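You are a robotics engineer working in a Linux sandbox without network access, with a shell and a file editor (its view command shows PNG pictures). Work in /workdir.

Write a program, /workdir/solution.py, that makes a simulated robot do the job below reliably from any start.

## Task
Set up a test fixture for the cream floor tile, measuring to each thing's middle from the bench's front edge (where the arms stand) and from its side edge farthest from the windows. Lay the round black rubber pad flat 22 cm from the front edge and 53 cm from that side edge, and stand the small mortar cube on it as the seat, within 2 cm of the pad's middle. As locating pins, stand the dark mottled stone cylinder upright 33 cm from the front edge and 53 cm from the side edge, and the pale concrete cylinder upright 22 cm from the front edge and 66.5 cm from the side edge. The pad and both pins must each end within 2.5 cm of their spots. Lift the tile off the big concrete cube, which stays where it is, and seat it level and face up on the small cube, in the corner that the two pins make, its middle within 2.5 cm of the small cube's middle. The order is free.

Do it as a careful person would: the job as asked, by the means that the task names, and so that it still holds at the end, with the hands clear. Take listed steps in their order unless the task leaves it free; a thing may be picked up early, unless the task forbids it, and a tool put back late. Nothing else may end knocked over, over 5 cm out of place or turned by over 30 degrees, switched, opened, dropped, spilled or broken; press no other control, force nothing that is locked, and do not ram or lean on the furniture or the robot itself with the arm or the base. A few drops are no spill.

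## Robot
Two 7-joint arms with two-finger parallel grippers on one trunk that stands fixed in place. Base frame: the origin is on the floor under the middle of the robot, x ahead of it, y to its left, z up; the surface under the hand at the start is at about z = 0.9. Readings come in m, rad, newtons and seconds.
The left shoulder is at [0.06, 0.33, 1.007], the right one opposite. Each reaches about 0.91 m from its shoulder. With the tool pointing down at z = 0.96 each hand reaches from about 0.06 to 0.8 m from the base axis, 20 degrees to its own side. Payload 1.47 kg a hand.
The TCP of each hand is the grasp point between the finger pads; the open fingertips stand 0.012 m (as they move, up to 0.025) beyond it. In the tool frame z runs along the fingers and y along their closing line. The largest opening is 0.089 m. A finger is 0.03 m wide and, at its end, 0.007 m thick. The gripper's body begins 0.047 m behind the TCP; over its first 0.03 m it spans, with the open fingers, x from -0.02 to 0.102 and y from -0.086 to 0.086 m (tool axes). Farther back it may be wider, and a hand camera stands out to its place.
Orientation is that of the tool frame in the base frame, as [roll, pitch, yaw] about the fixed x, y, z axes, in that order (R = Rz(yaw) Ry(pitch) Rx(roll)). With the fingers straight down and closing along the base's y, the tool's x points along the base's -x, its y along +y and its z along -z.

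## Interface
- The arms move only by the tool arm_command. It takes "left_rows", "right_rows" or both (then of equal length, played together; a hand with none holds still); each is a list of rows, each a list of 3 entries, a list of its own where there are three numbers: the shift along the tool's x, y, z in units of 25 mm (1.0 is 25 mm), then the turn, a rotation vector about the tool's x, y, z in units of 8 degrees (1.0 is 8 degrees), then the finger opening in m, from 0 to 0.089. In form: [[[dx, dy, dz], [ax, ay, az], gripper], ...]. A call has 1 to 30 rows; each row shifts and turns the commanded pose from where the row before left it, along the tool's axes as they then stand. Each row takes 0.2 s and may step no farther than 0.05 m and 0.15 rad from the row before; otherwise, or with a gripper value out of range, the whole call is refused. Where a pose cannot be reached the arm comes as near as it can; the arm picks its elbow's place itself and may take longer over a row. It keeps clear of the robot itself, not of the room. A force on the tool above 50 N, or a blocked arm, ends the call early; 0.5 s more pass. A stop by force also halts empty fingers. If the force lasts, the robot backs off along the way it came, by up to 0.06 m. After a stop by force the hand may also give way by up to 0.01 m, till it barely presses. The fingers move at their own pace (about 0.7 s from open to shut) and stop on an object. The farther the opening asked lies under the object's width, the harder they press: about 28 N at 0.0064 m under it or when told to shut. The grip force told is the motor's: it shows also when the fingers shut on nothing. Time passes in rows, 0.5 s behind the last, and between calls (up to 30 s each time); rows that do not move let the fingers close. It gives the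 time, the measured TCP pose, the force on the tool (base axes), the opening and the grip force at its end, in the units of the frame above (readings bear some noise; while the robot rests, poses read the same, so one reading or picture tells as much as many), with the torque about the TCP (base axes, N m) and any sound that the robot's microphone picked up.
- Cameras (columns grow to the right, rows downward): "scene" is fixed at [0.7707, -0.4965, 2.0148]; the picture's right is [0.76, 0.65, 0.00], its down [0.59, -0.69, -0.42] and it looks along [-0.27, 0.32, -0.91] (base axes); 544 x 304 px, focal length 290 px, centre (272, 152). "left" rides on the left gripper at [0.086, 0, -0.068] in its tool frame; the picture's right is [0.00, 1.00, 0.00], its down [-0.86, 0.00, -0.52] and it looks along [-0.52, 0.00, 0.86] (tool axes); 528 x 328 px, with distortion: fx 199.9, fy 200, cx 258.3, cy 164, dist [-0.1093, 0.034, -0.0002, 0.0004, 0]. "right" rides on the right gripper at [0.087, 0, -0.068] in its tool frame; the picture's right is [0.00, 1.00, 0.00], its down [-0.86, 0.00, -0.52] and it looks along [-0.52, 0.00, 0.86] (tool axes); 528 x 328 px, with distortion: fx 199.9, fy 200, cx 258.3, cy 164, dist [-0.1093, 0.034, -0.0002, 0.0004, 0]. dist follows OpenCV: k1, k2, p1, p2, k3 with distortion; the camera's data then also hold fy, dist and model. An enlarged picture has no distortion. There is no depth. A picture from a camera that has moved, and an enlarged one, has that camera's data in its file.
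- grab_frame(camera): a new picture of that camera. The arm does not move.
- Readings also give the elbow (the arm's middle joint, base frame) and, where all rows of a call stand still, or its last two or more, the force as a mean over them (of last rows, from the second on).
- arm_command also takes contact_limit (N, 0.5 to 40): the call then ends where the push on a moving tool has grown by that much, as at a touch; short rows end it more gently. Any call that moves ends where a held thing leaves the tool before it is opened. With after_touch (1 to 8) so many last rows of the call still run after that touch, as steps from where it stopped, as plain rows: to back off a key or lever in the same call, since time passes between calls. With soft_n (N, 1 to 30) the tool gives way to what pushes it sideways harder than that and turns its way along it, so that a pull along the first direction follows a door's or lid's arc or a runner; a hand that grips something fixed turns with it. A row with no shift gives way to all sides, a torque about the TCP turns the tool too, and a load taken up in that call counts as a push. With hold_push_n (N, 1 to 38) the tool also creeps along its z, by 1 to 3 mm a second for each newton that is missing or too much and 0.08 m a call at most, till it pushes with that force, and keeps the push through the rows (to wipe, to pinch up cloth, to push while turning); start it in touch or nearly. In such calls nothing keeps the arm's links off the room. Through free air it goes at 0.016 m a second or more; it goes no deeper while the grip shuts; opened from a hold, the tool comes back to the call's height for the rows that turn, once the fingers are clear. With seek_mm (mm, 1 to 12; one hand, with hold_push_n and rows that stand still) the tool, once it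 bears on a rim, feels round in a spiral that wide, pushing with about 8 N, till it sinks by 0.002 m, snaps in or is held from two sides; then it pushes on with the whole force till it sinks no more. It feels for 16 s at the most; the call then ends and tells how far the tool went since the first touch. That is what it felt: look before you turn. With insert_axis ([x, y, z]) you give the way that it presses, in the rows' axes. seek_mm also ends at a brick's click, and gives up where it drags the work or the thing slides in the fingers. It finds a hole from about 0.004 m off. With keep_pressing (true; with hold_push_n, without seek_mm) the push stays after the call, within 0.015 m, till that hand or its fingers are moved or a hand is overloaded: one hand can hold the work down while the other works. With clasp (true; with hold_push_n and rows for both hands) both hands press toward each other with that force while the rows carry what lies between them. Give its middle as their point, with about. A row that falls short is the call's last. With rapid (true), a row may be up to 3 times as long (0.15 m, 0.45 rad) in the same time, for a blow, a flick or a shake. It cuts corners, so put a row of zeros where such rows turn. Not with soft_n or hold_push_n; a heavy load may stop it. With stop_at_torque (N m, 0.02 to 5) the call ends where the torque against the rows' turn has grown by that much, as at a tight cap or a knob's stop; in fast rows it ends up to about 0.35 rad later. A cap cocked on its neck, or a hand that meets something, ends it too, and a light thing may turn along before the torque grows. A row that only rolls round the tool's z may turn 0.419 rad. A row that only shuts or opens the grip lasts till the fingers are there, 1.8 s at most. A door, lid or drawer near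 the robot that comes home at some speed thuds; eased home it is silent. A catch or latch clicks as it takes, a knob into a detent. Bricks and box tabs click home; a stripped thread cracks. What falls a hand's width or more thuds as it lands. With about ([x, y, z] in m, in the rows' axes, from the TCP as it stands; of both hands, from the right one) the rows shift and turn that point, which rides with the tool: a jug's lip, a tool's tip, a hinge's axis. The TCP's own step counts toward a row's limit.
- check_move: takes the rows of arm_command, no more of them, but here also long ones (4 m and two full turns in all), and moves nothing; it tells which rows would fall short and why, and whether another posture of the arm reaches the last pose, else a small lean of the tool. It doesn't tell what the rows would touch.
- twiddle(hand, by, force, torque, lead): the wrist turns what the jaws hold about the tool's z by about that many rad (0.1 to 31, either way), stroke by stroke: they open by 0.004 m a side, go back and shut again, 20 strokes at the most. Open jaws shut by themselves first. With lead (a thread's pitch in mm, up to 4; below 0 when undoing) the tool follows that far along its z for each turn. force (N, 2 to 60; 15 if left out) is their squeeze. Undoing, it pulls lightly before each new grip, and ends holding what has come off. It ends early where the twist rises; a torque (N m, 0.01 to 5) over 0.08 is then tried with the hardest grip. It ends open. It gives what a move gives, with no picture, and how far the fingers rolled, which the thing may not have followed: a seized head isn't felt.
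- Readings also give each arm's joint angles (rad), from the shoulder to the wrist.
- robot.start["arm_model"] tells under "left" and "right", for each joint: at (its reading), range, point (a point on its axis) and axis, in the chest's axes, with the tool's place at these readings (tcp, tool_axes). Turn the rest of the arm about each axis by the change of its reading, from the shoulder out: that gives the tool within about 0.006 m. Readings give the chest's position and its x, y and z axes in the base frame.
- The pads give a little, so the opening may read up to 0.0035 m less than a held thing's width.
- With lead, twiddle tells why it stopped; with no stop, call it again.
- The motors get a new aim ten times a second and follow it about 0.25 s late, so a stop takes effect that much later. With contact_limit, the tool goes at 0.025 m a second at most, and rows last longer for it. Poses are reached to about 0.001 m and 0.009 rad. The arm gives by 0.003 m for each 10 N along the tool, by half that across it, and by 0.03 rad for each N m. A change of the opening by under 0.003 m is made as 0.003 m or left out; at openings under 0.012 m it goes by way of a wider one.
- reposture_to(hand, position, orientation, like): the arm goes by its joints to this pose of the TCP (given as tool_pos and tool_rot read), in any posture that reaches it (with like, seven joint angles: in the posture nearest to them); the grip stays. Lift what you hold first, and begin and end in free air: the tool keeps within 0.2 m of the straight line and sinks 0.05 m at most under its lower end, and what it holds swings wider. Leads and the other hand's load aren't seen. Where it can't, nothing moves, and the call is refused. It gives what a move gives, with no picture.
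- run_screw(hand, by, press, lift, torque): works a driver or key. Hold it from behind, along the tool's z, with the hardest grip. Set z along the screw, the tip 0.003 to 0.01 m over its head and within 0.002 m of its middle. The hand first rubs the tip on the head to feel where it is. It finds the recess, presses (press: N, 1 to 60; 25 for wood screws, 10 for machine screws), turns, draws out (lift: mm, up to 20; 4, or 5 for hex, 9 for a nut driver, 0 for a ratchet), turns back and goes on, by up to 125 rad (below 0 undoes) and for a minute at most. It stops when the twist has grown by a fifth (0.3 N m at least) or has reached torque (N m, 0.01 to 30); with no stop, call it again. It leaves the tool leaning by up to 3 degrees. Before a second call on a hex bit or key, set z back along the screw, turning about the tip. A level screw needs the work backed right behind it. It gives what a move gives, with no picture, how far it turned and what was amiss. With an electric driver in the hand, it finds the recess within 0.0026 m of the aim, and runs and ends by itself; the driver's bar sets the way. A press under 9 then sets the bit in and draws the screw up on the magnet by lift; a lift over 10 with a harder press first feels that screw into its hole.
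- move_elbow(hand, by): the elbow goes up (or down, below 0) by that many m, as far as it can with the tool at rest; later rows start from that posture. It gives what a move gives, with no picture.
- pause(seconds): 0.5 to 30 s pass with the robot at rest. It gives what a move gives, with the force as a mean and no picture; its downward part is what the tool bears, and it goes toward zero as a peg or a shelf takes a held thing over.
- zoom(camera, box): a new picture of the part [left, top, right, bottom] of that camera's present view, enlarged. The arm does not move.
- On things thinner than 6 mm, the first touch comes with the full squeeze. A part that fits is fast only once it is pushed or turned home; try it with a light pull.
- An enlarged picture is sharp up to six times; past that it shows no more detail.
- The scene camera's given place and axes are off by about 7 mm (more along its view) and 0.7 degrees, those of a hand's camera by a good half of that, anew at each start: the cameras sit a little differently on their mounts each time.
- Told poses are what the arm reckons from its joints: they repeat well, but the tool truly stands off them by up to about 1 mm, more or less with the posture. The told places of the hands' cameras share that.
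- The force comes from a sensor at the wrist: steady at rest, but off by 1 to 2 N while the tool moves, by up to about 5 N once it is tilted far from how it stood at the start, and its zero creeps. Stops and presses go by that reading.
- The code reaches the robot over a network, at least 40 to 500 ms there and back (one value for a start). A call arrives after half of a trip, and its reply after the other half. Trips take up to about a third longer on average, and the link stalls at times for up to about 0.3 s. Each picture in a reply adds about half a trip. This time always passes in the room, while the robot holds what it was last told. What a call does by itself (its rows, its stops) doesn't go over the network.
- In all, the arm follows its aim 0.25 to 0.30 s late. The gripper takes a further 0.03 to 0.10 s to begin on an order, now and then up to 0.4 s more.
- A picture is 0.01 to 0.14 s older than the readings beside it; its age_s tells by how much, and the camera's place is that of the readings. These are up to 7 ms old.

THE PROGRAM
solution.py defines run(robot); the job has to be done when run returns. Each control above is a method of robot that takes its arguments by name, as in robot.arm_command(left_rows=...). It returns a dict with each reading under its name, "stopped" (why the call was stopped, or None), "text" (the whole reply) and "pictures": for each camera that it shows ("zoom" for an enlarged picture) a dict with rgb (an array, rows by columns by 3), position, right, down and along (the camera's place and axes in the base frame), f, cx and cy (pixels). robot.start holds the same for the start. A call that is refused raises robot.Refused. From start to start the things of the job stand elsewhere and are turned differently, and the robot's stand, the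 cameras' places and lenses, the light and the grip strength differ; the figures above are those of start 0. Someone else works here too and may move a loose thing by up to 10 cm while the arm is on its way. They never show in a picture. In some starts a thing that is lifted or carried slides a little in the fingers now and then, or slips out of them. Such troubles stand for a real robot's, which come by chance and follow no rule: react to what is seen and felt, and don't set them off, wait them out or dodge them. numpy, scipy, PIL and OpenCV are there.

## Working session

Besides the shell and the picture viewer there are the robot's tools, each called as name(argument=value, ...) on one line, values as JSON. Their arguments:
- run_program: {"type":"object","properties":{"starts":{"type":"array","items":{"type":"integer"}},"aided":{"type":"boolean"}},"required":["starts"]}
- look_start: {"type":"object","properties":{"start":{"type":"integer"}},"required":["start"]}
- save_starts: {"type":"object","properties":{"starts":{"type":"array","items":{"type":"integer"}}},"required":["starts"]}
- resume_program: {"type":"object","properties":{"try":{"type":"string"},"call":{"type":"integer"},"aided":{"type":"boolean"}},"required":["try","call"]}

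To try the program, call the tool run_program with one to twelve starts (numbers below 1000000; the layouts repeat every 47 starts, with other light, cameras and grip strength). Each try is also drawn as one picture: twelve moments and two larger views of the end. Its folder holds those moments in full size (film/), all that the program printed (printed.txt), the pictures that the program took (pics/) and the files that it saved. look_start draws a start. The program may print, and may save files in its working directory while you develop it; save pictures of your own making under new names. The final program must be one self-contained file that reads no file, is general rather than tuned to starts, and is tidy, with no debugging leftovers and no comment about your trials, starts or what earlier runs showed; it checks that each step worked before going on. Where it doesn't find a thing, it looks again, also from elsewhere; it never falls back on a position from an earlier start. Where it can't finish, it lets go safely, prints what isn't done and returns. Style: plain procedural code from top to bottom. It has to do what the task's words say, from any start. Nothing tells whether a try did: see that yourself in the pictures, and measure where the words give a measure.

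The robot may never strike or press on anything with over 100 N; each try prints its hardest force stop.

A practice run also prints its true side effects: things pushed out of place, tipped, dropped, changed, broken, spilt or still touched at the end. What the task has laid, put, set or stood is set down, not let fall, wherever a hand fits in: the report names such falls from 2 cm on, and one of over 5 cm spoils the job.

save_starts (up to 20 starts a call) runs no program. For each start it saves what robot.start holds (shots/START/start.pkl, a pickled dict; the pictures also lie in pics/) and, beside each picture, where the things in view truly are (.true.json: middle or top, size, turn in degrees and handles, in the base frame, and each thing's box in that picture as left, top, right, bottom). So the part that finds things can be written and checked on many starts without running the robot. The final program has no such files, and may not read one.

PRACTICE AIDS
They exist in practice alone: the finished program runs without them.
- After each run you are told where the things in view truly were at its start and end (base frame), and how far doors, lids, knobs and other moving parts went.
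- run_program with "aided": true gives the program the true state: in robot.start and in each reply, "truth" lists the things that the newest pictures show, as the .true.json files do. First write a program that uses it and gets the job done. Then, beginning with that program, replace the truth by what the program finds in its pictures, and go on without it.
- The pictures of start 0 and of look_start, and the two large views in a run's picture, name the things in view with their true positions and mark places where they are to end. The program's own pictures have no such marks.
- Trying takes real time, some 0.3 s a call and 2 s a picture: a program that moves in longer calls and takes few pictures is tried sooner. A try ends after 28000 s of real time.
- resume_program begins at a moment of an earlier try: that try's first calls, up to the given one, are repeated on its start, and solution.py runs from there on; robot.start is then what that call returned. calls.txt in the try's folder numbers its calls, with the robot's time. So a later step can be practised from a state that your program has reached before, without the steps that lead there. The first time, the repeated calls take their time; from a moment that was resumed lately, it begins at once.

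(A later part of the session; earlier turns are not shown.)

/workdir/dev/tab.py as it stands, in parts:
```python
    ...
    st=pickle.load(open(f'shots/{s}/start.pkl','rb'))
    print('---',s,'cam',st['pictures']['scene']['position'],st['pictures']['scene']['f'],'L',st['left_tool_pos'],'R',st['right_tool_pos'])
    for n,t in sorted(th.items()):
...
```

View /workdir/dev/m0.png

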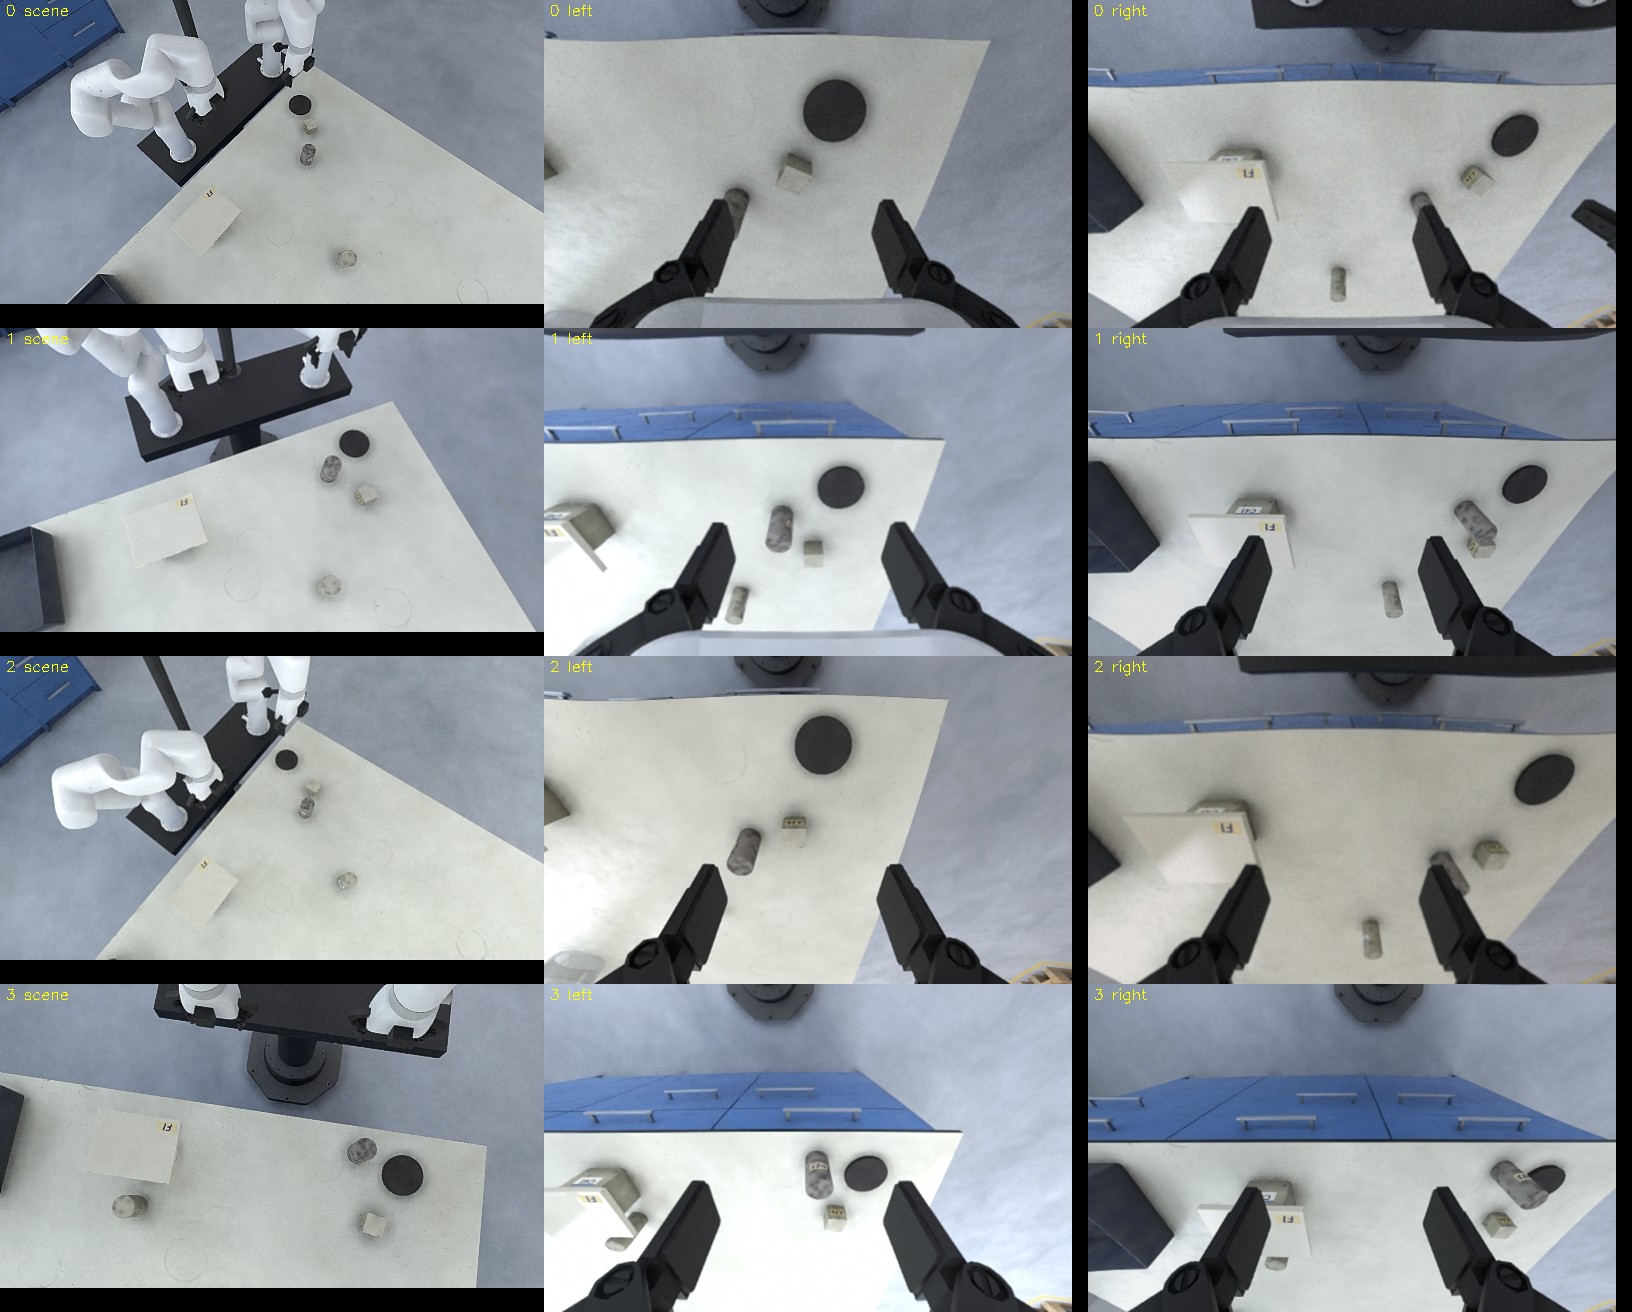

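View /workdir/dev/m4.png

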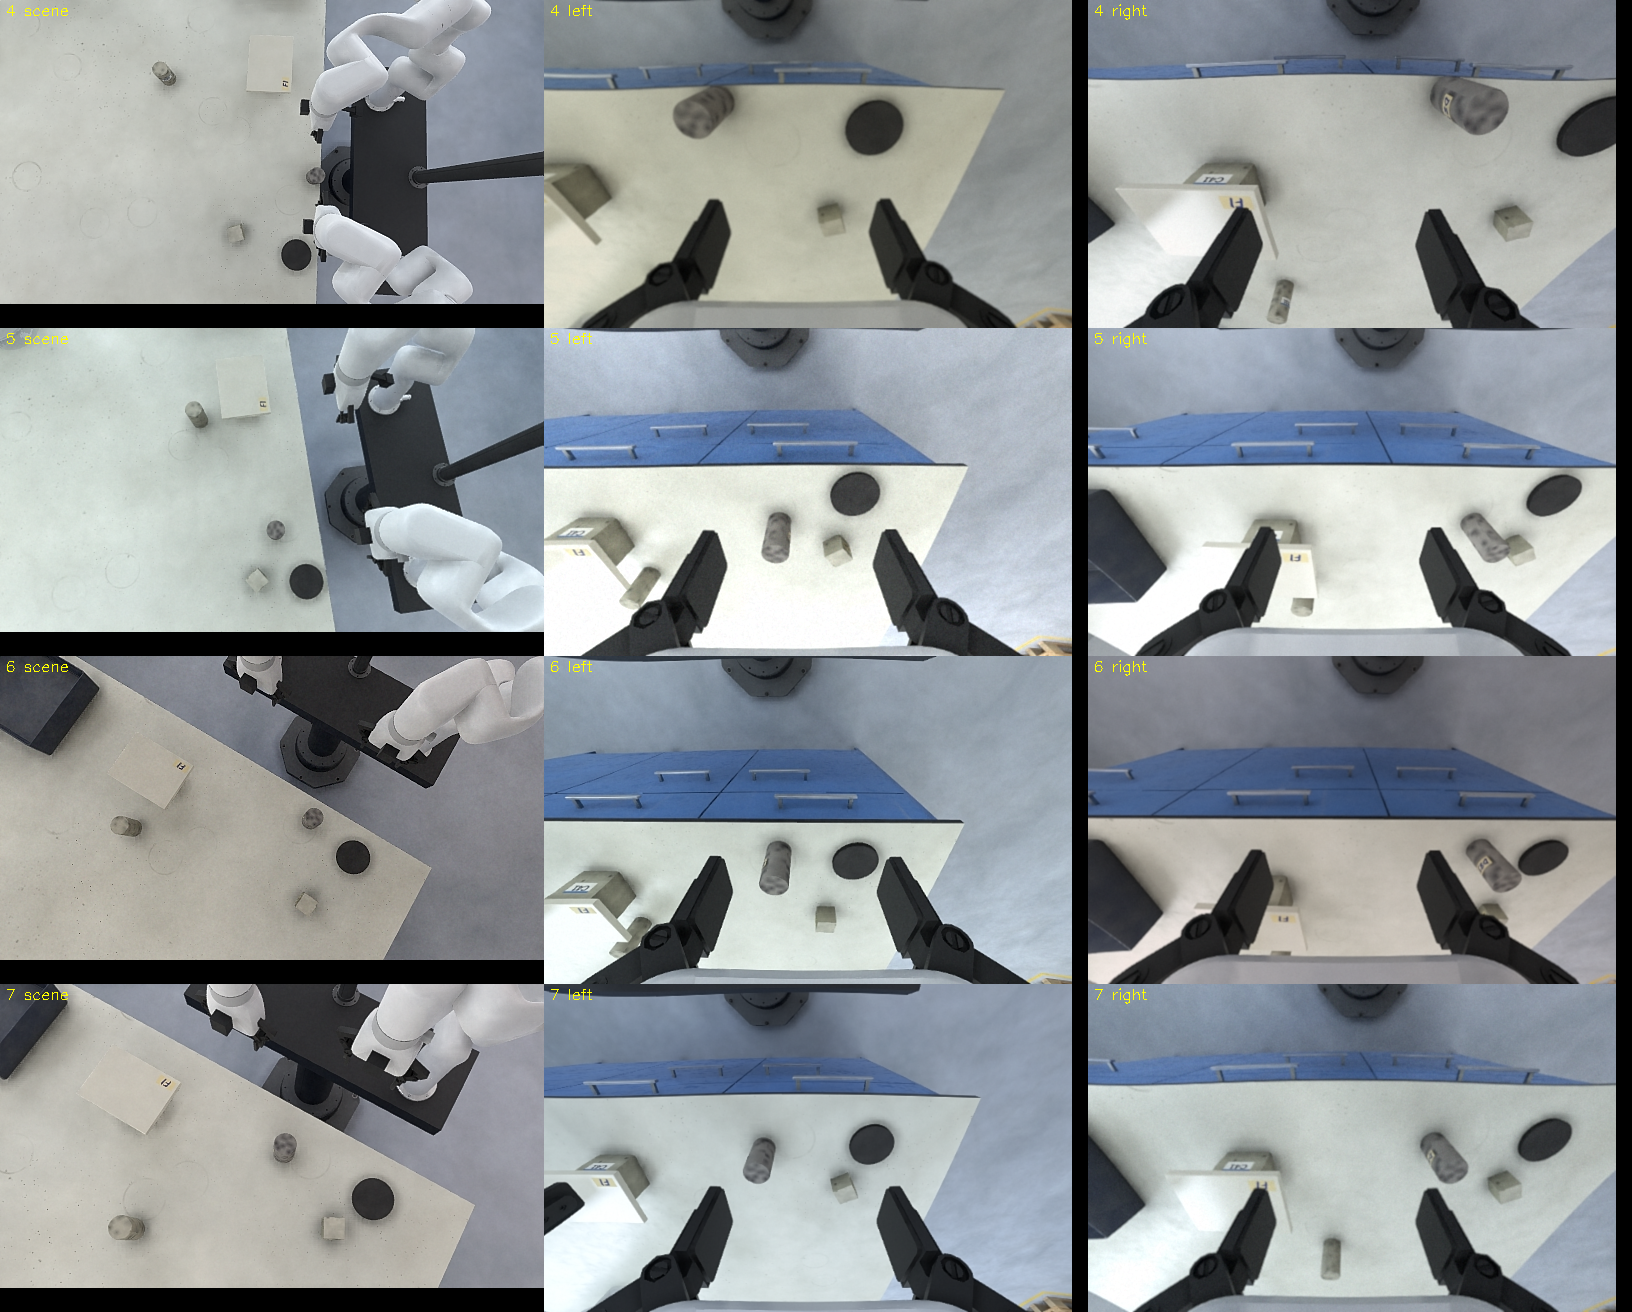

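View /workdir/dev/m24.png

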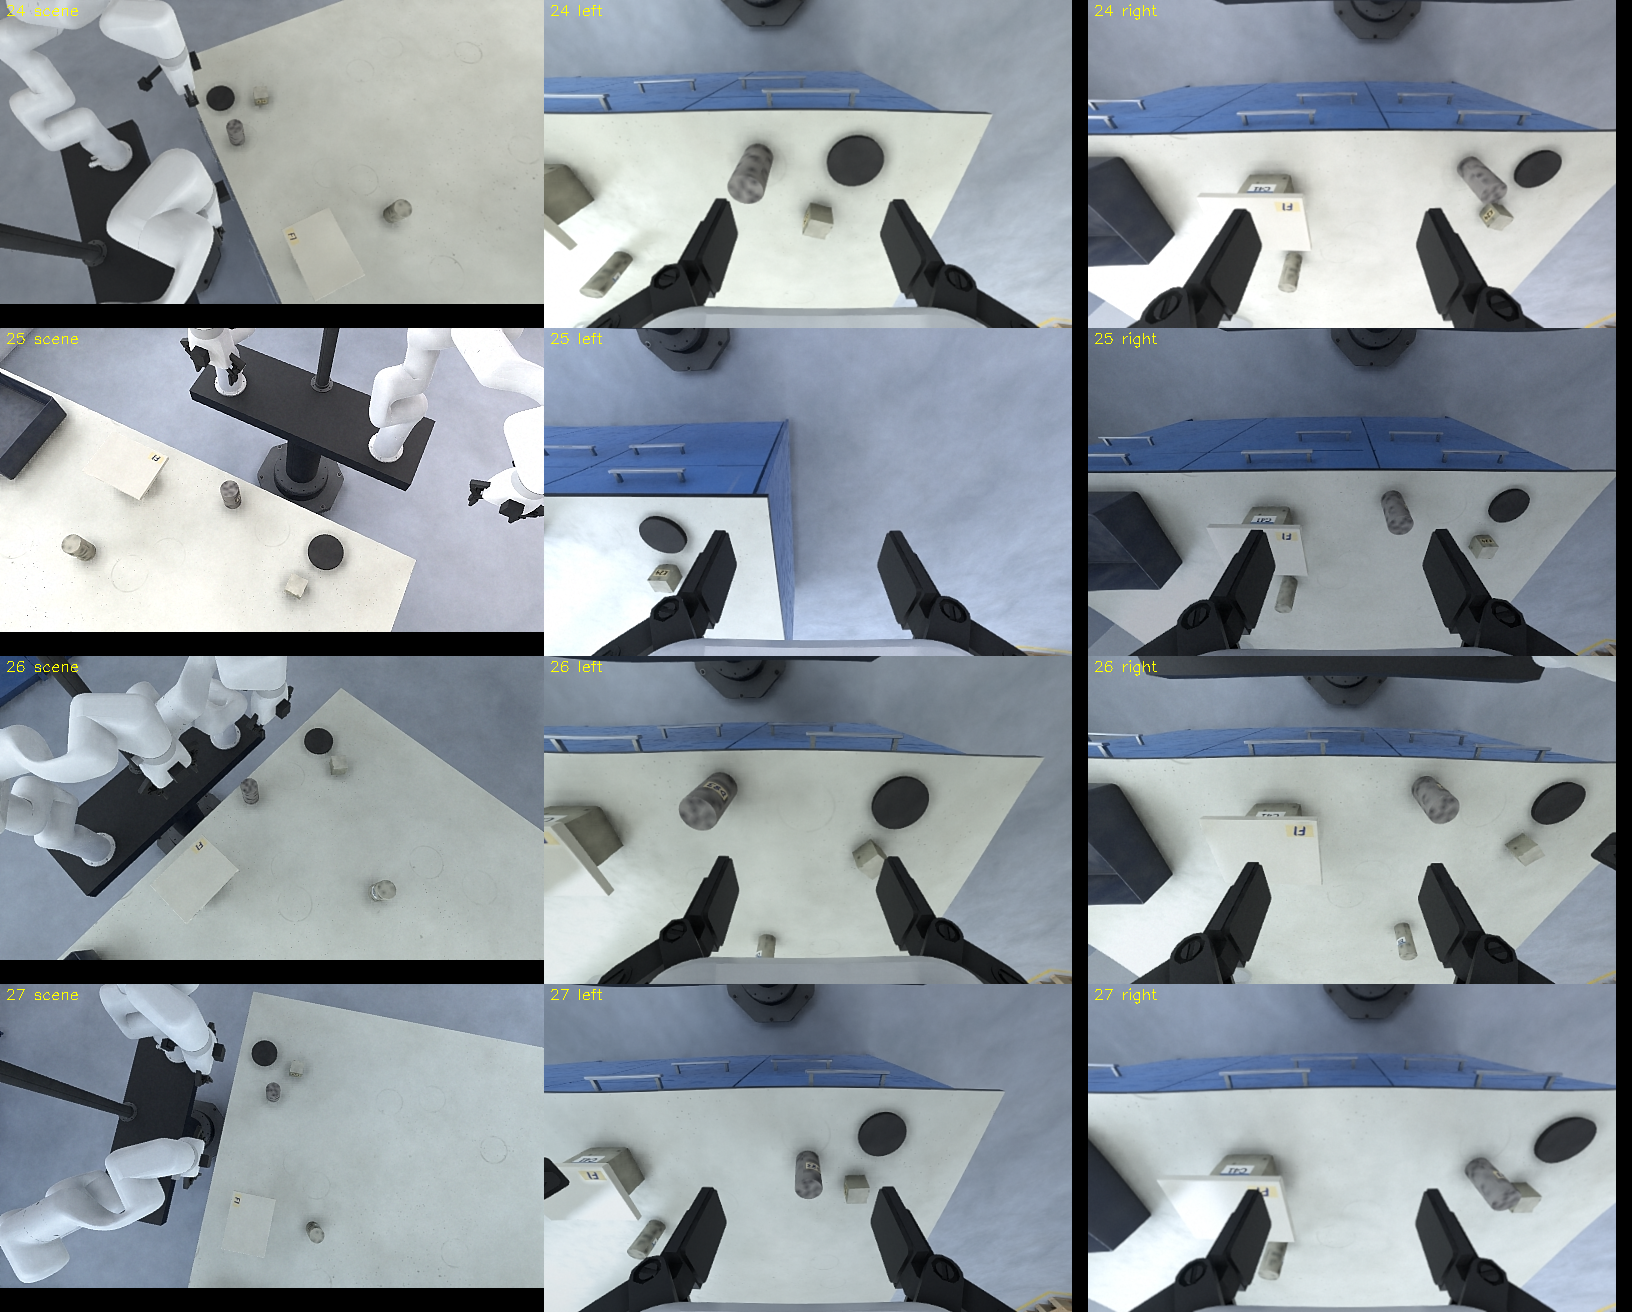

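View /workdir/runs/002_start1/pics/000_scene.png

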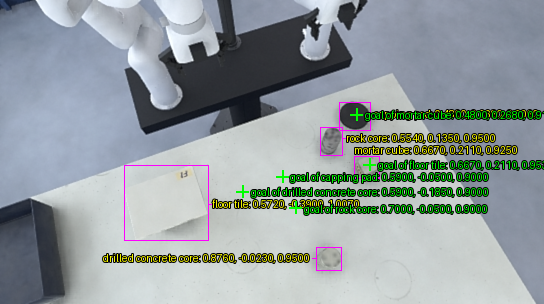

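```bash
cd /workdir; cat > dev/truth.py <<'E'
import json,pickle,numpy as np
def things(s):
    th={}
    for c in ['scene','left','right']:
        for t in json.load(open(f'/workdir/shots/{s}/pics/000_{c}.true.json'))['things']:
            th.setdefault(t['name'],t)
    return th
KNOWN={6:(0.47,0.53),11:(0.42,0.53),14:(0.42,0.53),16:(0.37,0.38),22:(0.27,0.38),23:(0.37,0.48)}
def corner(s):
    th=things(s)
    if 'far bench top' in th:
        t=th['far bench top']['top']; return np.array([t[0]-0.865,t[1]+0.865])
    return np.array(KNOWN[s])
def start(s): return pickle.load(open(f'/workdir/shots/{s}/start.pkl','rb'))
if __name__=='__main__':
    for s in range(34):
        th=things(s); c=corner(s)
        r=lambda n:'(%.3f %.3f)'%(th[n]['centre'][0]-c[0],c[1]-th[n]['centre'][1])
        p=np.array(th['drilled concrete core']['centre'][:2])
        print(s,np.round(c,2),'pad',r('capping pad'),'cube',r('mortar cube'),'rock',r('rock core'),'conc',r('drilled concrete core'),'tile',r('floor tile'),'reach %.3f %.3f'%(np.hypot(*(p-[.06,.33])),np.hypot(*(p-[.06,-.33]))))
E
python3 dev/truth.py
cat > dev/kin.py <<'E'
import numpy as np
from scipy.spatial.transform import Rotation as Rot
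CHEST=np.array([0,0,1.007])
def fk(m,q):
    R=np.eye(3); t=np.zeros(3); pts=[]; axs=[]
    for p,a,d in zip(np.array(m['point']),np.array(m['axis']),np.array(q)-m['at']):
        pts.append(R@p+t+CHEST); axs.append(R@a)
        Q=Rot.from_rotvec(a/np.linalg.norm(a)*d).as_matrix()
        t=t+R@(p-Q@p); R=R@Q
    return R@np.array(m['tcp'])+t+CHEST, R@np.array(m['tool_axes']).T, np.array(pts), np.array(axs)
def ik(m,p,R,q0,n=100):
    q=np.array(q0,float); lo,hi=np.array(m['range']).T
    for i in range(n):
        P,Q,pts,axs=fk(m,q)
        e=np.r_[p-P,0.3*Rot.from_matrix(R@Q.T).as_rotvec()]
        if np.linalg.norm(e)<2e-4: break
        J=np.vstack([np.cross(axs,P-pts).T,0.3*axs.T])
        d=J.T@np.linalg.solve(J@J.T+1e-4*np.eye(6),e)
        d*=min(1,0.3/np.abs(d).max())
        q=np.clip(q+d,lo+0.03,hi-0.03)
    return q,np.linalg.norm(e)
E
```

```text
0 [0.27 0.38] pad (0.114 0.230) cube (0.223 0.298) rock (0.301 0.424) conc (0.645 0.652) tile (0.194 0.870) reach 1.046 0.857
1 [0.37 0.48] pad (0.110 0.212) cube (0.297 0.269) rock (0.184 0.345) conc (0.506 0.503) tile (0.202 0.870) reach 0.889 0.872
2 [0.27 0.38] pad (0.085 0.217) cube (0.260 0.272) rock (0.292 0.378) conc (0.570 0.531) tile (0.180 0.862) reach 0.916 0.800
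3 [0.47 0.53] pad (0.111 0.212) cube (0.245 0.278) rock (0.072 0.332) conc (0.291 0.869) tile (0.149 0.870) reach 0.969 0.701
4 [0.32 0.53] pad (0.075 0.229) cube (0.286 0.293) rock (0.025 0.500) conc (0.576 0.838) tile (0.198 0.870) reach 1.052 0.836
5 [0.42 0.53] pad (0.065 0.237) cube (0.212 0.263) rock (0.138 0.400) conc (0.341 0.801) tile (0.180 0.851) reach 0.923 0.703
6 [0.47 0.53] pad (0.100 0.227) cube (0.295 0.283) rock (0.071 0.397) conc (0.380 0.859) tile (0.201 0.870) reach 1.029 0.790
7 [0.37 0.58] pad (0.117 0.230) cube (0.233 0.285) rock (0.126 0.480) conc (0.476 0.703) tile (0.197 0.870) reach 0.907 0.813
8 [0.42 0.53] pad (0.079 0.234) cube (0.224 0.280) rock (0.030 0.468) conc (0.369 0.433) tile (0.144 0.870) reach 0.765 0.845
9 [0.27 0.38] pad (0.074 0.218) cube (0.246 0.275) rock (0.283 0.378) conc (0.640 0.660) tile (0.203 0.870) reach 1.046 0.851
10 [0.32 0.53] pad (0.119 0.230) cube (0.261 0.276) rock (0.114 0.556) conc (0.512 0.842) tile (0.199 0.870) reach 1.004 0.772
11 [0.42 0.53] pad (0.094 0.215) cube (0.236 0.280) rock (0.037 0.350) conc (0.381 0.627) tile (0.156 0.870) reach 0.855 0.777
12 [0.37 0.48] pad (0.100 0.230) cube (0.212 0.285) rock (0.036 0.344) conc (0.536 0.870) tile (0.180 0.870) reach 1.111 0.848
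13 [0.42 0.53] pad (0.067 0.221) cube (0.227 0.265) rock (0.188 0.382) conc (0.516 0.772) tile (0.190 0.870) reach 1.046 0.880
14 [0.42 0.53] pad (0.113 0.238) cube (0.242 0.260) rock (0.038 0.526) conc (0.268 0.816) tile (0.151 0.870) reach 0.880 0.630
15 [0.37 0.58] pad (0.067 0.230) cube (0.239 0.271) rock (0.193 0.390) conc (0.408 0.619) tile (0.147 0.870) reach 0.807 0.775
16 [0.37 0.38] pad (0.111 0.239) cube (0.236 0.300) rock (0.051 0.536) conc (0.409 0.408) tile (0.149 0.870) reach 0.803 0.780
17 [0.42 0.48] pad (0.100 0.212) cube (0.210 0.261) rock (0.107 0.569) conc (0.399 0.830) tile (0.180 0.852) reach 1.019 0.759
18 [0.42 0.48] pad (0.103 0.225) cube (0.236 0.286) rock (0.049 0.541) conc (0.420 0.476) tile (0.203 0.870) reach 0.845 0.849
19 [0.42 0.53] pad (0.095 0.229) cube (0.295 0.263) rock (0.062 0.587) conc (0.371 0.705) tile (0.202 0.870) reach 0.888 0.747
20 [0.42 0.48] pad (0.085 0.230) cube (0.245 0.293) rock (0.032 0.455) conc (0.327 0.747) tile (0.165 0.870) reach 0.910 0.690
21 [0.42 0.53] pad (0.091 0.233) cube (0.236 0.292) rock (0.073 0.570) conc (0.435 0.552) tile (0.144 0.870) reach 0.869 0.853
22 [0.27 0.38] pad (0.122 0.231) cube (0.224 0.265) rock (0.071 0.522) conc (0.631 0.581) tile (0.170 0.870) reach 0.995 0.851
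23 [0.37 0.48] pad (0.119 0.214) cube (0.229 0.280) rock (0.194 0.417) conc (0.510 0.754) tile (0.149 0.870) reach 1.018 0.822
24 [0.42 0.53] pad (0.094 0.235) cube (0.227 0.300) rock (0.086 0.412) conc (0.425 0.863) tile (0.153 0.870) reach 1.028 0.785
25 [0.47 0.53] pad (0.098 0.245) cube (0.228 0.280) rock (0.078 0.565) conc (0.409 0.870) tile (0.148 0.870) reach 1.058 0.819
26 [0.32 0.73] pad (0.091 0.243) cube (0.208 0.280) rock (0.062 0.563) conc (0.566 0.528) tile (0.149 0.870) reach 0.836 0.982
27 [0.37 0.58] pad (0.100 0.250) cube (0.238 0.293) rock (0.168 0.411) conc (0.419 0.885) tile (0.180 0.890) reach 0.967 0.729
28 [0.42 0.48] pad (0.075 0.230) cube (0.252 0.299) rock (0.172 0.277) conc (0.237 0.741) tile (0.155 0.870) reach 0.840 0.601
29 [0.47 0.58] pad (0.068 0.224) cube (0.228 0.264) rock (0.219 0.408) conc (0.445 0.426) tile (0.157 0.870) reach 0.873 0.982
30 [0.37 0.58] pad (0.071 0.212) cube (0.214 0.260) rock (0.137 0.375) conc (0.470 0.866) tile (0.161 0.870) reach 0.994 0.781
31 [0.37 0.58] pad (0.098 0.236) cube (0.237 0.262) rock (0.068 0.551) conc (0.537 0.660) tile (0.160 0.870) reach 0.941 0.883
32 [0.37 0.58] pad (0.085 0.248) cube (0.280 0.276) rock (0.111 0.491) conc (0.575 0.733) tile (0.180 0.870) reach 1.008 0.903
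33 [0.37 0.53] pad (0.071 0.230) cube (0.214 0.269) rock (0.131 0.356) conc (0.540 0.733) tile (0.151 0.870) reach 1.003 0.859
```

```bash
cd /workdir/dev; cat > t1.py <<'E'
from kin import *; from truth import *
np.set_printoptions(precision=2,suppress=True,linewidth=200)
st=start(0); m=st['arm_model']['left']
def side(a):
    z=np.array([np.sin(a),-np.cos(a),0]); y=np.array([0,0,-1.]); return np.c_[np.cross(y,z),y,z]
rng=np.random.default_rng(0)
lo,hi=np.array(m['range']).T
for s in [0,6,26,29,16]:
    t=np.array(things(s)['floor tile']['centre']); c=corner(s)
    for nm,C in (('pick',t),('seat',np.array([c[0]+.22,c[1]-.53,0.97]))):
        R=side(np.radians(15)); p=C-0.08*R[:,2]
        sols=[]
        for k in range(60):
            q,e=ik(m,p,R,rng.uniform(lo,hi)*0.8)
            if e<1e-3:
                pts=fk(m,q)[2]
                sols.append((pts[4][2]+pts[3][2],q,pts))
        sols.sort(key=lambda a:-a[0])
        print(s,nm,p,len(sols))
        for _,q,pts in sols[:3]: print('    q',q,'elbow',pts[3],'wrist',pts[4])
E
python3 t1.py
```

```text
0 pick [ 0.44 -0.41  1.01] 39
    q [0.99 0.82 0.11 1.23 2.63 0.52 1.95] elbow [0.19 0.12 1.17] wrist [ 0.35 -0.18  1.08]
    q [0.89 0.84 0.25 1.22 2.61 0.49 1.86] elbow [0.21 0.13 1.17] wrist [ 0.36 -0.18  1.08]
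    q [ 1.21  0.83 -0.22  1.26  2.68  0.6   2.13] elbow [0.16 0.1  1.17] wrist [ 0.34 -0.18  1.07]
0 seat [ 0.47 -0.07  0.97] 41
    q [-2.87 -0.2  -2.91  2.37  2.23  1.15  1.98] elbow [0.16 0.29 1.28] wrist [0.38 0.16 1.04]
    q [-2.85 -0.2  -2.93  2.37  2.23  1.16  1.99] elbow [0.16 0.29 1.28] wrist [0.38 0.16 1.04]
    q [ 0.74  0.2  -0.24  2.38  2.26  1.22  2.03] elbow [0.15 0.27 1.28] wrist [0.37 0.16 1.04]
6 pick [ 0.65 -0.26  1.01] 18
    q [0.61 0.89 0.09 1.17 2.09 0.76 2.39] elbow [0.27 0.18 1.15] wrist [ 0.53 -0.04  1.06]
    q [-2.41 -0.89  3.02  1.18  2.19  0.83  2.44] elbow [0.26 0.16 1.15] wrist [ 0.53 -0.04  1.06]
    q [ 0.85  0.9  -0.31  1.2   2.28  0.9   2.5 ] elbow [0.25 0.15 1.15] wrist [ 0.53 -0.04  1.05]
6 seat [0.67 0.08 0.97] 27
    q [-0.22  0.61  0.34  1.79  1.68  1.21  2.28] elbow [0.27 0.36 1.22] wrist [0.56 0.3  1.03]
    q [-0.58  0.76  0.82  1.79  1.46  0.96  2.28] elbow [0.27 0.42 1.19] wrist [0.56 0.3  1.03]
    q [-0.65  0.83  0.93  1.8   1.39  0.88  2.29] elbow [0.27 0.44 1.18] wrist [0.56 0.3  1.03]
26 pick [ 0.45 -0.06  1.01] 43
    q [-2.74 -0.03 -3.02  2.45  2.23  1.13  2.07] elbow [0.11 0.3  1.3 ] wrist [0.35 0.17 1.07]
    q [ 0.87  0.04 -0.36  2.45  2.24  1.14  2.08] elbow [0.11 0.3  1.3 ] wrist [0.35 0.17 1.07]
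    q [ 2.29 -0.2  -1.74  2.43  2.18  0.98  1.97] elbow [0.14 0.35 1.29] wrist [0.36 0.17 1.08]
26 seat [0.52 0.28 0.97] 35
    q [-0.45  0.3  -0.01  2.24  1.41  1.68  2.16] elbow [0.18 0.39 1.27] wrist [0.41 0.5  1.03]
    q [-0.03  0.33 -0.46  2.23  1.48  1.81  2.15] elbow [0.2  0.36 1.27] wrist [0.42 0.5  1.03]
    q [-2.74 -0.48  2.2   2.23  1.6   2.01  2.15] elbow [0.23 0.31 1.25] wrist [0.42 0.5  1.03]
29 pick [ 0.61 -0.21  1.01] 43
    q [0.54 0.65 0.12 1.56 2.18 0.86 2.24] elbow [0.24 0.21 1.21] wrist [0.5  0.01 1.07]
    q [0.6  0.65 0.04 1.57 2.2  0.89 2.26] elbow [0.24 0.2  1.21] wrist [0.5  0.01 1.07]
    q [ 0.71  0.65 -0.1   1.58  2.24  0.94  2.29] elbow [0.23 0.19 1.21] wrist [0.49 0.01 1.06]
29 seat [0.67 0.13 0.97] 43
    q [ 0.08  0.59 -0.15  1.81  1.78  1.48  2.32] elbow [0.27 0.32 1.22] wrist [0.56 0.35 1.03]
    q [-0.32  0.61  0.34  1.8   1.61  1.28  2.3 ] elbow [0.26 0.38 1.22] wrist [0.56 0.35 1.03]
    q [-0.39  0.63  0.43  1.8   1.57  1.24  2.3 ] elbow [0.26 0.39 1.22] wrist [0.56 0.35 1.03]
16 pick [ 0.5  -0.41  1.01] 37
    q [ 1.26  0.99 -0.47  1.08  2.62  0.64  2.41] elbow [0.17 0.08 1.13] wrist [ 0.38 -0.19  1.06]
    q [0.63 1.11 0.79 0.93 2.2  0.24 1.79] elbow [0.26 0.14 1.1 ] wrist [ 0.42 -0.18  1.08]
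    q [-1.77 -1.05  2.45  1.1   2.71  0.69  2.53] elbow [0.15 0.07 1.12] wrist [ 0.37 -0.19  1.05]
16 seat [ 0.57 -0.07  0.97] 36
    q [-0.25  0.55  0.76  2.01  1.96  0.9   2.  ] elbow [0.25 0.34 1.24] wrist [0.47 0.16 1.04]
    q [ 0.94  0.49 -0.59  2.07  2.25  1.36  2.24] elbow [0.19 0.21 1.25] wrist [0.46 0.15 1.03]
    q [-0.47  0.72  1.04  2.    1.87  0.72  1.93] elbow [0.27 0.39 1.21] wrist [0.48 0.16 1.04]
```

```bash
cd /workdir; cat > dev/base.py <<'E'
import numpy as np, cv2, pickle, time
from scipy.spatial.transform import Rotation as Rot
np.set_printoptions(precision=4,suppress=True,linewidth=200)
S={}
def note(r):
    S.update({k:v for k,v in r.items() if k!='pictures'}); return r
def pose(h): return np.array(S[h+'_tool_pos']),Rot.from_euler('xyz',S[h+'_tool_rot']).as_matrix()
def rows_to(h,goals,grip,step=0.04,turn=0.12):
    p,R=pose(h); rows=[]
    for q,Q in goals:
        w=Rot.from_matrix(R.T@Q).as_rotvec()
        n=max(1,int(np.ceil(max(np.linalg.norm(q-p)/step,np.linalg.norm(w)/turn))))
        d=(q-p)/n
        for i in range(n):
            rows.append([(R.T@d/0.025).tolist(),(np.degrees(w/n)/8).tolist(),grip])
            R=R@Rot.from_rotvec(w/n).as_matrix()
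        p=q
    return rows
def move(robot,h,goals,grip,step=0.04,**kw):
    rows=rows_to(h,goals,grip,step)
    for i in range(0,len(rows),30):
        r=note(robot.arm_command(**{h+'_rows':rows[i:i+30]},**kw))
        if r['stopped']: break
    p,R=pose(h)
    print('t%.1f'%S['t'],h,'at',p,'err',p-goals[-1][0],'rot',np.degrees(Rot.from_matrix(R@goals[-1][1].T).as_rotvec()).round(2),'F',S[h+'_wrist_force'],'T',S[h+'_torque'],'open',S[h+'_opening'],S[h+'_grasp_force'],'stop',r['stopped'])
    return r
def grip(robot,h,g):
    r=note(robot.arm_command(**{h+'_rows':[[[0,0,0],[0,0,0],g]]*3}))
    print('grip',S[h+'_opening'],S[h+'_grasp_force'],S[h+'_wrist_force'],S[h+'_torque'],pose(h)[0],r['stopped']); return r
def fk(m,q):
    R=np.eye(3); t=np.zeros(3); pts=[]; axs=[]; CH=np.array(S['chest position'])
    for p,a,d in zip(np.array(m['point']),np.array(m['axis']),np.array(q)-m['at']):
        pts.append(R@p+t+CH); axs.append(R@a)
        Q=Rot.from_rotvec(a/np.linalg.norm(a)*d).as_matrix()
        t=t+R@(p-Q@p); R=R@Q
    return R@np.array(m['tcp'])+t+CH, R@np.array(m['tool_axes']).T, np.array(pts), np.array(axs)
def down(yaw,lean=0.0):
    return Rot.from_euler('xyz',[np.pi,-lean,yaw]).as_matrix()
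def side(a):
    z=np.array([np.sin(a),-np.cos(a),0]); y=np.array([0,0,-1.]); return np.c_[np.cross(y,z),y,z]
def repost(robot,h,p,R,like=None):
    kw={} if like is None else {'like':list(like)}
    r=note(robot.reposture_to(hand=h,position=list(map(float,p)),orientation=Rot.from_matrix(R).as_euler('xyz').tolist(),**kw))
    print('repost t',S['t'],pose(h)[0],S[h+'_joint angles'],r['stopped']); return r
def tr(name):
    t=S['truth']
    t=t['things'] if isinstance(t,dict) else t
    for a in t:
        if a['name']==name: return a
E
cat > dev/e1.py <<'E'
def run(robot):
    note(robot.start)
    print(S['truth'])
    T=np.array(tr('floor tile')['centre'])
    r=note(robot.zoom(camera='scene',box=[150,170,286,260]))
    print(r['text']); print({k:(v if k!='rgb' else v.shape) for k,v in r['pictures']['zoom'].items()})
    r=move(robot,'right',[(np.array([0.25,-0.55,1.3]),pose('right')[1])],0.089)
    print(r['text'], r['pictures'].keys())
    r=repost(robot,'left',[0.45,0.1,1.15],down(0),like=[0.5,0,0,1.7,0,1.7,0])
    print(r['text'])
    r=note(robot.grab_frame(camera='left'))
    print(r['text'])
    R=side(np.radians(15))
    p=T-0.076*R[:,2]
    r=repost(robot,'left',p-0.08*R[:,2]+[0,0,0.13],R,like=[0.99,0.82,0.11,1.23,2.63,0.52,1.95])
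    print(robot.check_move(left_rows=rows_to('left',[(p-0.08*R[:,2],R),(p,R)],0.04))['text'])
    robot.grab_frame(camera='left')
    move(robot,'left',[(p-0.08*R[:,2],R)],0.04)
    robot.grab_frame(camera='left')
    robot.zoom(camera='scene',box=[180,90,360,250])
    move(robot,'left',[(p,R)],0.04,contact_limit=8)
    robot.grab_frame(camera='left')
    grip(robot,'left',0.0)
    move(robot,'left',[(p+[0,0,0.02],R)],0.0,step=0.005)
    r=note(robot.pause(seconds=1)); print(r['text'])
    note(robot.grab_frame(camera='scene')); print(tr('floor tile'))
    robot.grab_frame(camera='left')
    move(robot,'left',[(p+[0,0.2,0.02],R)],0.0,step=0.02)
    note(robot.grab_frame(camera='scene')); print(tr('floor tile'))
    move(robot,'left',[(p+[0,0.0,0.02],R)],0.0,step=0.02)
    note(robot.grab_frame(camera='scene')); print(tr('floor tile'))
    move(robot,'left',[(p+[0,0.0,-0.002],R)],0.0,step=0.004,contact_limit=6)
    grip(robot,'left',0.04)
    move(robot,'left',[(p-0.08*R[:,2],R)],0.04)
    print(S['left_joint angles'])
E
cat dev/base.py dev/e1.py > solution.py
```

```text
(no output)
```

run_program(starts=[0], aided=true)

```text
start 0: the program ran to its end; ended at 37 s after 24 calls; force stops 0; side effects: none; picture: runs/004_start0/film.png
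truly, at the start (base frame, m): capping pad middle [0.384, 0.15, 0.906], turned -90.0 degrees; far bench top top [1.135, -0.485, 0.9], turned -90.0 degrees; mortar cube middle [0.493, 0.082, 0.925], turned -27.0 degrees; rock core middle [0.571, -0.044, 0.95], turned 76.0 degrees; drilled concrete core middle [0.915, -0.272, 0.95], turned 176.0 degrees; floor tile middle [0.464, -0.49, 1.007], turned -90.0 degrees; far bench front first drawer middle [0.46, 0.065, 0.769], slid to 0.0 (shut 0.0, open 0.38); concrete cube middle [0.464, -0.49, 0.95], turned -90.0 degrees
truly, at the end (base frame, m): capping pad middle [0.384, 0.15, 0.906], turned -90.0 degrees; far bench top top [1.135, -0.485, 0.9], turned -90.0 degrees; mortar cube middle [0.493, 0.082, 0.925], turned -27.0 degrees; rock core middle [0.571, -0.044, 0.95], turned 76.0 degrees; drilled concrete core middle [0.915, -0.272, 0.95], turned 176.0 degrees; floor tile middle [0.464, -0.494, 1.007], turned -90.0 degrees; concrete cube middle [0.464, -0.493, 0.95], turned -89.0 degrees; far bench front second drawer middle [0.46, -0.485, 0.769], slid to 0.0 (shut 0.0, open 0.38)
truly, parts that move: far bench front first drawer slides from 0 (shut) to 380 (open) mm: 0 at the start, 0 to 0 on the way, 0 at the end; far bench front second drawer slides from 0 (shut) to 380 (open) mm: 0 at the start, 0 to 0 on the way, 0 at the end
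024 -0.002 ] rot [ 0.78 -0.21  0.11] F [-3.8, 4.6, 0.1] T [0.15, 0.01, 0.11] open 0.0408 1.0 stop None
grip 0.014 27.5 [-3.4, 6.0, 1.6] [0.0, 0.09, 0.07] [ 0.4448 -0.4134  1.0071] None
t20.8 left at [ 0.4419 -0.42    1.0204] err [-0.0024 -0.0034 -0.0066] rot [1.77 0.3  0.33] F [-1.8, -1.8, -8.1] T [0.68, 0.1, 0.23] open 0.014 28.3 stop None
t: 22.6
left_tool_pos: [0.4438, -0.4196, 1.0248]
left_tool_rot: [-1.578, 0.003, -2.882]
left_wrist_force: [-1.4, -1.9, -8.4]
left_mean force: [-1.43, -1.91, -8.35]
left_torque: [0.69, 0.11, 0.22]
left_opening: 0.014
left_grasp_force: 27.2
left_joint angles: [0.826, 0.871, 0.396, 1.138, 2.552, 0.384, 1.815]
left_elbow: [0.2179, 0.129, 1.159]
right_tool_pos: [0.2505, -0.5501, 1.2999]
right_tool_rot: [3.138, 0.0, 3.142]
right_wrist_force: [0.1, 0.0, -0.2]
right_mean force: [0.02, 0.01, -0.09]
right_torque: [-0.01, 0.02, 0.01]
right_opening: 0.0888
right_grasp_force: 0.0
right_joint angles: [1.349, -0.904, -0.506, 1.182, -0.88, 2.625, -2.937]
right_elbow: [0.0398, -0.5322, 1.2239]
chest position: [0.0002, 0.0, 1.007]
chest axes: [[1.0, 0.0, -0.0001], [0.0, 1.0, 0.0001], [0.0001, -0.0001, 1.0]]
{'name': 'floor tile', 'centre': [0.463, -0.497, 1.024], 'size': [0.2, 0.15, 0.014], 'yaw': -90.0, 'tilt': 1, 'foot_top_z': [1.014, 1.033]}
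t26.8 left at [ 0.4436 -0.2173  1.028 ] err [-0.0007 -0.0007  0.001 ] rot [-0.3   0.04  0.22] F [-1.4, -1.8, -8.5] T [0.68, 0.11, 0.22] open 0.014 27.7 stop None
{'name': 'floor tile', 'centre': [0.464, -0.295, 1.027], 'size': [0.2, 0.15, 0.014], 'yaw': -90.0, 'tilt': 1, 'foot_top_z': [1.019, 1.035]}
t29.8 left at [ 0.4453 -0.4159  1.0256] err [ 0.001   0.0007 -0.0014] rot [0.01 0.   0.27] F [-0.9, -2.1, -8.3] T [0.72, 0.12, 0.24] open 0.014 27.8 stop None
{'name': 'floor tile', 'centre': [0.464, -0.495, 1.025], 'size': [0.2, 0.15, 0.014], 'yaw': -90.0, 'tilt': 1, 'foot_top_z': [1.017, 1.034]}
t32.3 left at [ 0.4443 -0.4173  1.0137] err [-0.     -0.0007  0.0087] rot [-0.74 -0.08 -0.13] F [-0.2, -2.8, -3.1] T [0.53, 0.14, 0.24] open 0.014 27.8 stop stopped in row 6 (left hand): the force on the tool changed by as much as was asked; the commanded pose now lies on the row's line, as far along as the tool got
grip 0.0397 0.0 [-0.3, -3.2, 3.4] [-0.07, -0.04, 0.23] [ 0.4447 -0.4186  1.0222] None
t36.5 left at [ 0.4237 -0.338   0.9989] err [ 0.0001  0.0013 -0.0081] rot [ 1.25  0.04 -0.18] F [-1.3, -1.9, 0.7] T [0.05, -0.06, 0.21] open 0.0397 0.0 stop None
[0.66, 0.609, 0.428, 1.653, 2.641, 0.614, 1.731]
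```

```bash
cd /workdir/runs/004_start0; ls . pics film; grep -v -E "^(right_|chest|left_(el|gr|op|tor))" printed.txt | cut -c1-420 | head -60; cat calls.txt | cut -c1-150
```

```text
.:
calls.txt
film
film.png
pics
printed.txt
solution.py

film:
00_0s.png
01_7s.png
02_7s.png
03_13s.png
04_19s.png
05_23s.png
06_23s.png
07_27s.png
08_30s.png
09_37s.png
10_37s.png
11_37s.png

pics:
000_left.json
000_left.png
000_right.json
000_right.png
000_scene.json
000_scene.png
001_zoom.json
001_zoom.png
005_left.json
005_left.png
008_left.json
008_left.png
011_left.json
011_left.png
012_zoom.json
012_zoom.png
014_left.json
014_left.png
019_scene.json
019_scene.png
020_left.json
020_left.png
022_scene.json
022_scene.png
024_scene.json
024_scene.png
[{'name': 'capping pad', 'centre': [0.384, 0.15, 0.906], 'size': [0.104, 0.104, 0.013], 'yaw': -90.0, 'tilt': 0, 'foot_top_z': [0.9, 0.913]}, {'name': 'far bench top', 'top': [1.135, -0.485, 0.9], 'size': [1.67, 1.67], 'yaw': -90.0}, {'name': 'mortar cube', 'centre': [0.493, 0.082, 0.925], 'size': [0.05, 0.05, 0.05], 'yaw': -27.0, 'tilt': 0, 'foot_top_z': [0.9, 0.95]}, {'name': 'rock core', 'centre': [0.571, -0.044, 
3.38 times; it has an f, cx and cy of its own
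{'position': array([ 0.7707, -0.4965,  2.0148]), 'right': array([0.7611, 0.6487, 0.    ]), 'down': array([ 0.588 , -0.6899, -0.4222]), 'along': array([-0.2739,  0.3213, -0.9065]), 'f': 980.0, 'cx': 454.4, 'cy': -60.8, 'age_s': 0.116, 'rgb': (304, 544, 3)}
t2.5 right at [ 0.2502 -0.5501  1.2998] err [ 0.0002 -0.0001 -0.0002] rot [ 0.29 -0.11 -0.01] F [0.1, 0.2, 0.0] T [-0.02, 0.01, -0.01] open 0.0888 0.0 stop None
t: 2.5
left_tool_pos: [0.3787, 0.0984, 1.1551]
left_tool_rot: [-3.14, 0.0, 3.14]
left_wrist_force: [-0.1, 0.2, 0.1]
left_joint angles: [0.705, -0.243, -0.063, 1.752, -0.014, 1.63, -2.501]
right joints allow a turn about the tool's z of: [6.283, -0.175]
repost t 6.8 [0.4502 0.0999 1.1503] [0.145, -0.051, 0.372, 1.567, 0.019, 1.621, 0.517] None
t: 6.8
left_tool_pos: [0.4502, 0.0999, 1.1503]
left_tool_rot: [3.14, 0.0, 0.0]
left_wrist_force: [-0.2, -0.1, 0.0]
left_joint angles: [0.145, -0.051, 0.372, 1.567, 0.019, 1.621, 0.517]
taken
repost t 10.8 [ 0.4238 -0.339   1.1365] [0.661, 0.457, 0.473, 1.506, 2.517, 0.372, 1.957] None
every row is in reach
t12.7 left at [ 0.4238 -0.3392  1.0072] err [0.0002 0.0001 0.0002] rot [-0.02  0.11 -0.18] F [-1.6, -1.8, 0.2] T [-0.02, -0.07, 0.25] open 0.04 0.2 stop None
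t17.1 left at [ 0.4438 -0.4142  1.005 ] err [-0.0005  0.0024 -0.002 ] rot [ 0.78 -0.21  0.11] F [-3.8, 4.6, 0.1] T [0.15, 0.01, 0.11] open 0.0408 1.0 stop None
grip 0.014 27.5 [-3.4, 6.0, 1.6] [0.0, 0.09, 0.07] [ 0.4448 -0.4134  1.0071] None
t20.8 left at [ 0.4419 -0.42    1.0204] err [-0.0024 -0.0034 -0.0066] rot [1.77 0.3  0.33] F [-1.8, -1.8, -8.1] T [0.68, 0.1, 0.23] open 0.014 28.3 stop None
t: 22.6
left_tool_pos: [0.4438, -0.4196, 1.0248]
left_tool_rot: [-1.578, 0.003, -2.882]
left_wrist_force: [-1.4, -1.9, -8.4]
left_mean force: [-1.43, -1.91, -8.35]
left_joint angles: [0.826, 0.871, 0.396, 1.138, 2.552, 0.384, 1.815]
{'name': 'floor tile', 'centre': [0.463, -0.497, 1.024], 'size': [0.2, 0.15, 0.014], 'yaw': -90.0, 'tilt': 1, 'foot_top_z': [1.014, 1.033]}
t26.8 left at [ 0.4436 -0.2173  1.028 ] err [-0.0007 -0.0007  0.001 ] rot [-0.3   0.04  0.22] F [-1.4, -1.8, -8.5] T [0.68, 0.11, 0.22] open 0.014 27.7 stop None
{'name': 'floor tile', 'centre': [0.464, -0.295, 1.027], 'size': [0.2, 0.15, 0.014], 'yaw': -90.0, 'tilt': 1, 'foot_top_z': [1.019, 1.035]}
t29.8 left at [ 0.4453 -0.4159  1.0256] err [ 0.001   0.0007 -0.0014] rot [0.01 0.   0.27] F [-0.9, -2.1, -8.3] T [0.72, 0.12, 0.24] open 0.014 27.8 stop None
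{'name': 'floor tile', 'centre': [0.464, -0.495, 1.025], 'size': [0.2, 0.15, 0.014], 'yaw': -90.0, 'tilt': 1, 'foot_top_z': [1.017, 1.034]}
t32.3 left at [ 0.4443 -0.4173  1.0137] err [-0.     -0.0007  0.0087] rot [-0.74 -0.08 -0.13] F [-0.2, -2.8, -3.1] T [0.53, 0.14, 0.24] open 0.014 27.8 stop stopped in row 6 (left hand): the force on the tool changed by as much as was asked; the commanded pose now lies on the row's line, as far along as the tool got
grip 0.0397 0.0 [-0.3, -3.2, 3.4] [-0.07, -0.04, 0.23] [ 0.4447 -0.4186  1.0222] None
t36.5 left at [ 0.4237 -0.338   0.9989] err [ 0.0001  0.0013 -0.0081] rot [ 1.25  0.04 -0.18] F [-1.3, -1.9, 0.7] T [0.05, -0.06, 0.21] open 0.0397 0.0 stop None
[0.66, 0.609, 0.428, 1.653, 2.641, 0.614, 1.731]
1 0.1 s zoom
2 2.5 s arm_command
3 6.8 s reposture_to
4 7.0 s grab_frame
5 10.8 s reposture_to
6 10.9 s check_move
7 11.1 s grab_frame
8 12.7 s arm_command
9 12.9 s grab_frame
10 13.1 s zoom
11 17.1 s arm_command
12 17.3 s grab_frame
13 19.0 s arm_command
14 20.8 s arm_command
15 22.6 s pause
16 22.8 s grab_frame
17 23.0 s grab_frame
18 26.8 s arm_command
19 26.9 s grab_frame
20 29.8 s arm_command
21 30.1 s grab_frame
22 32.3 s arm_command
23 34.4 s arm_command
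24 36.5 s arm_command
```

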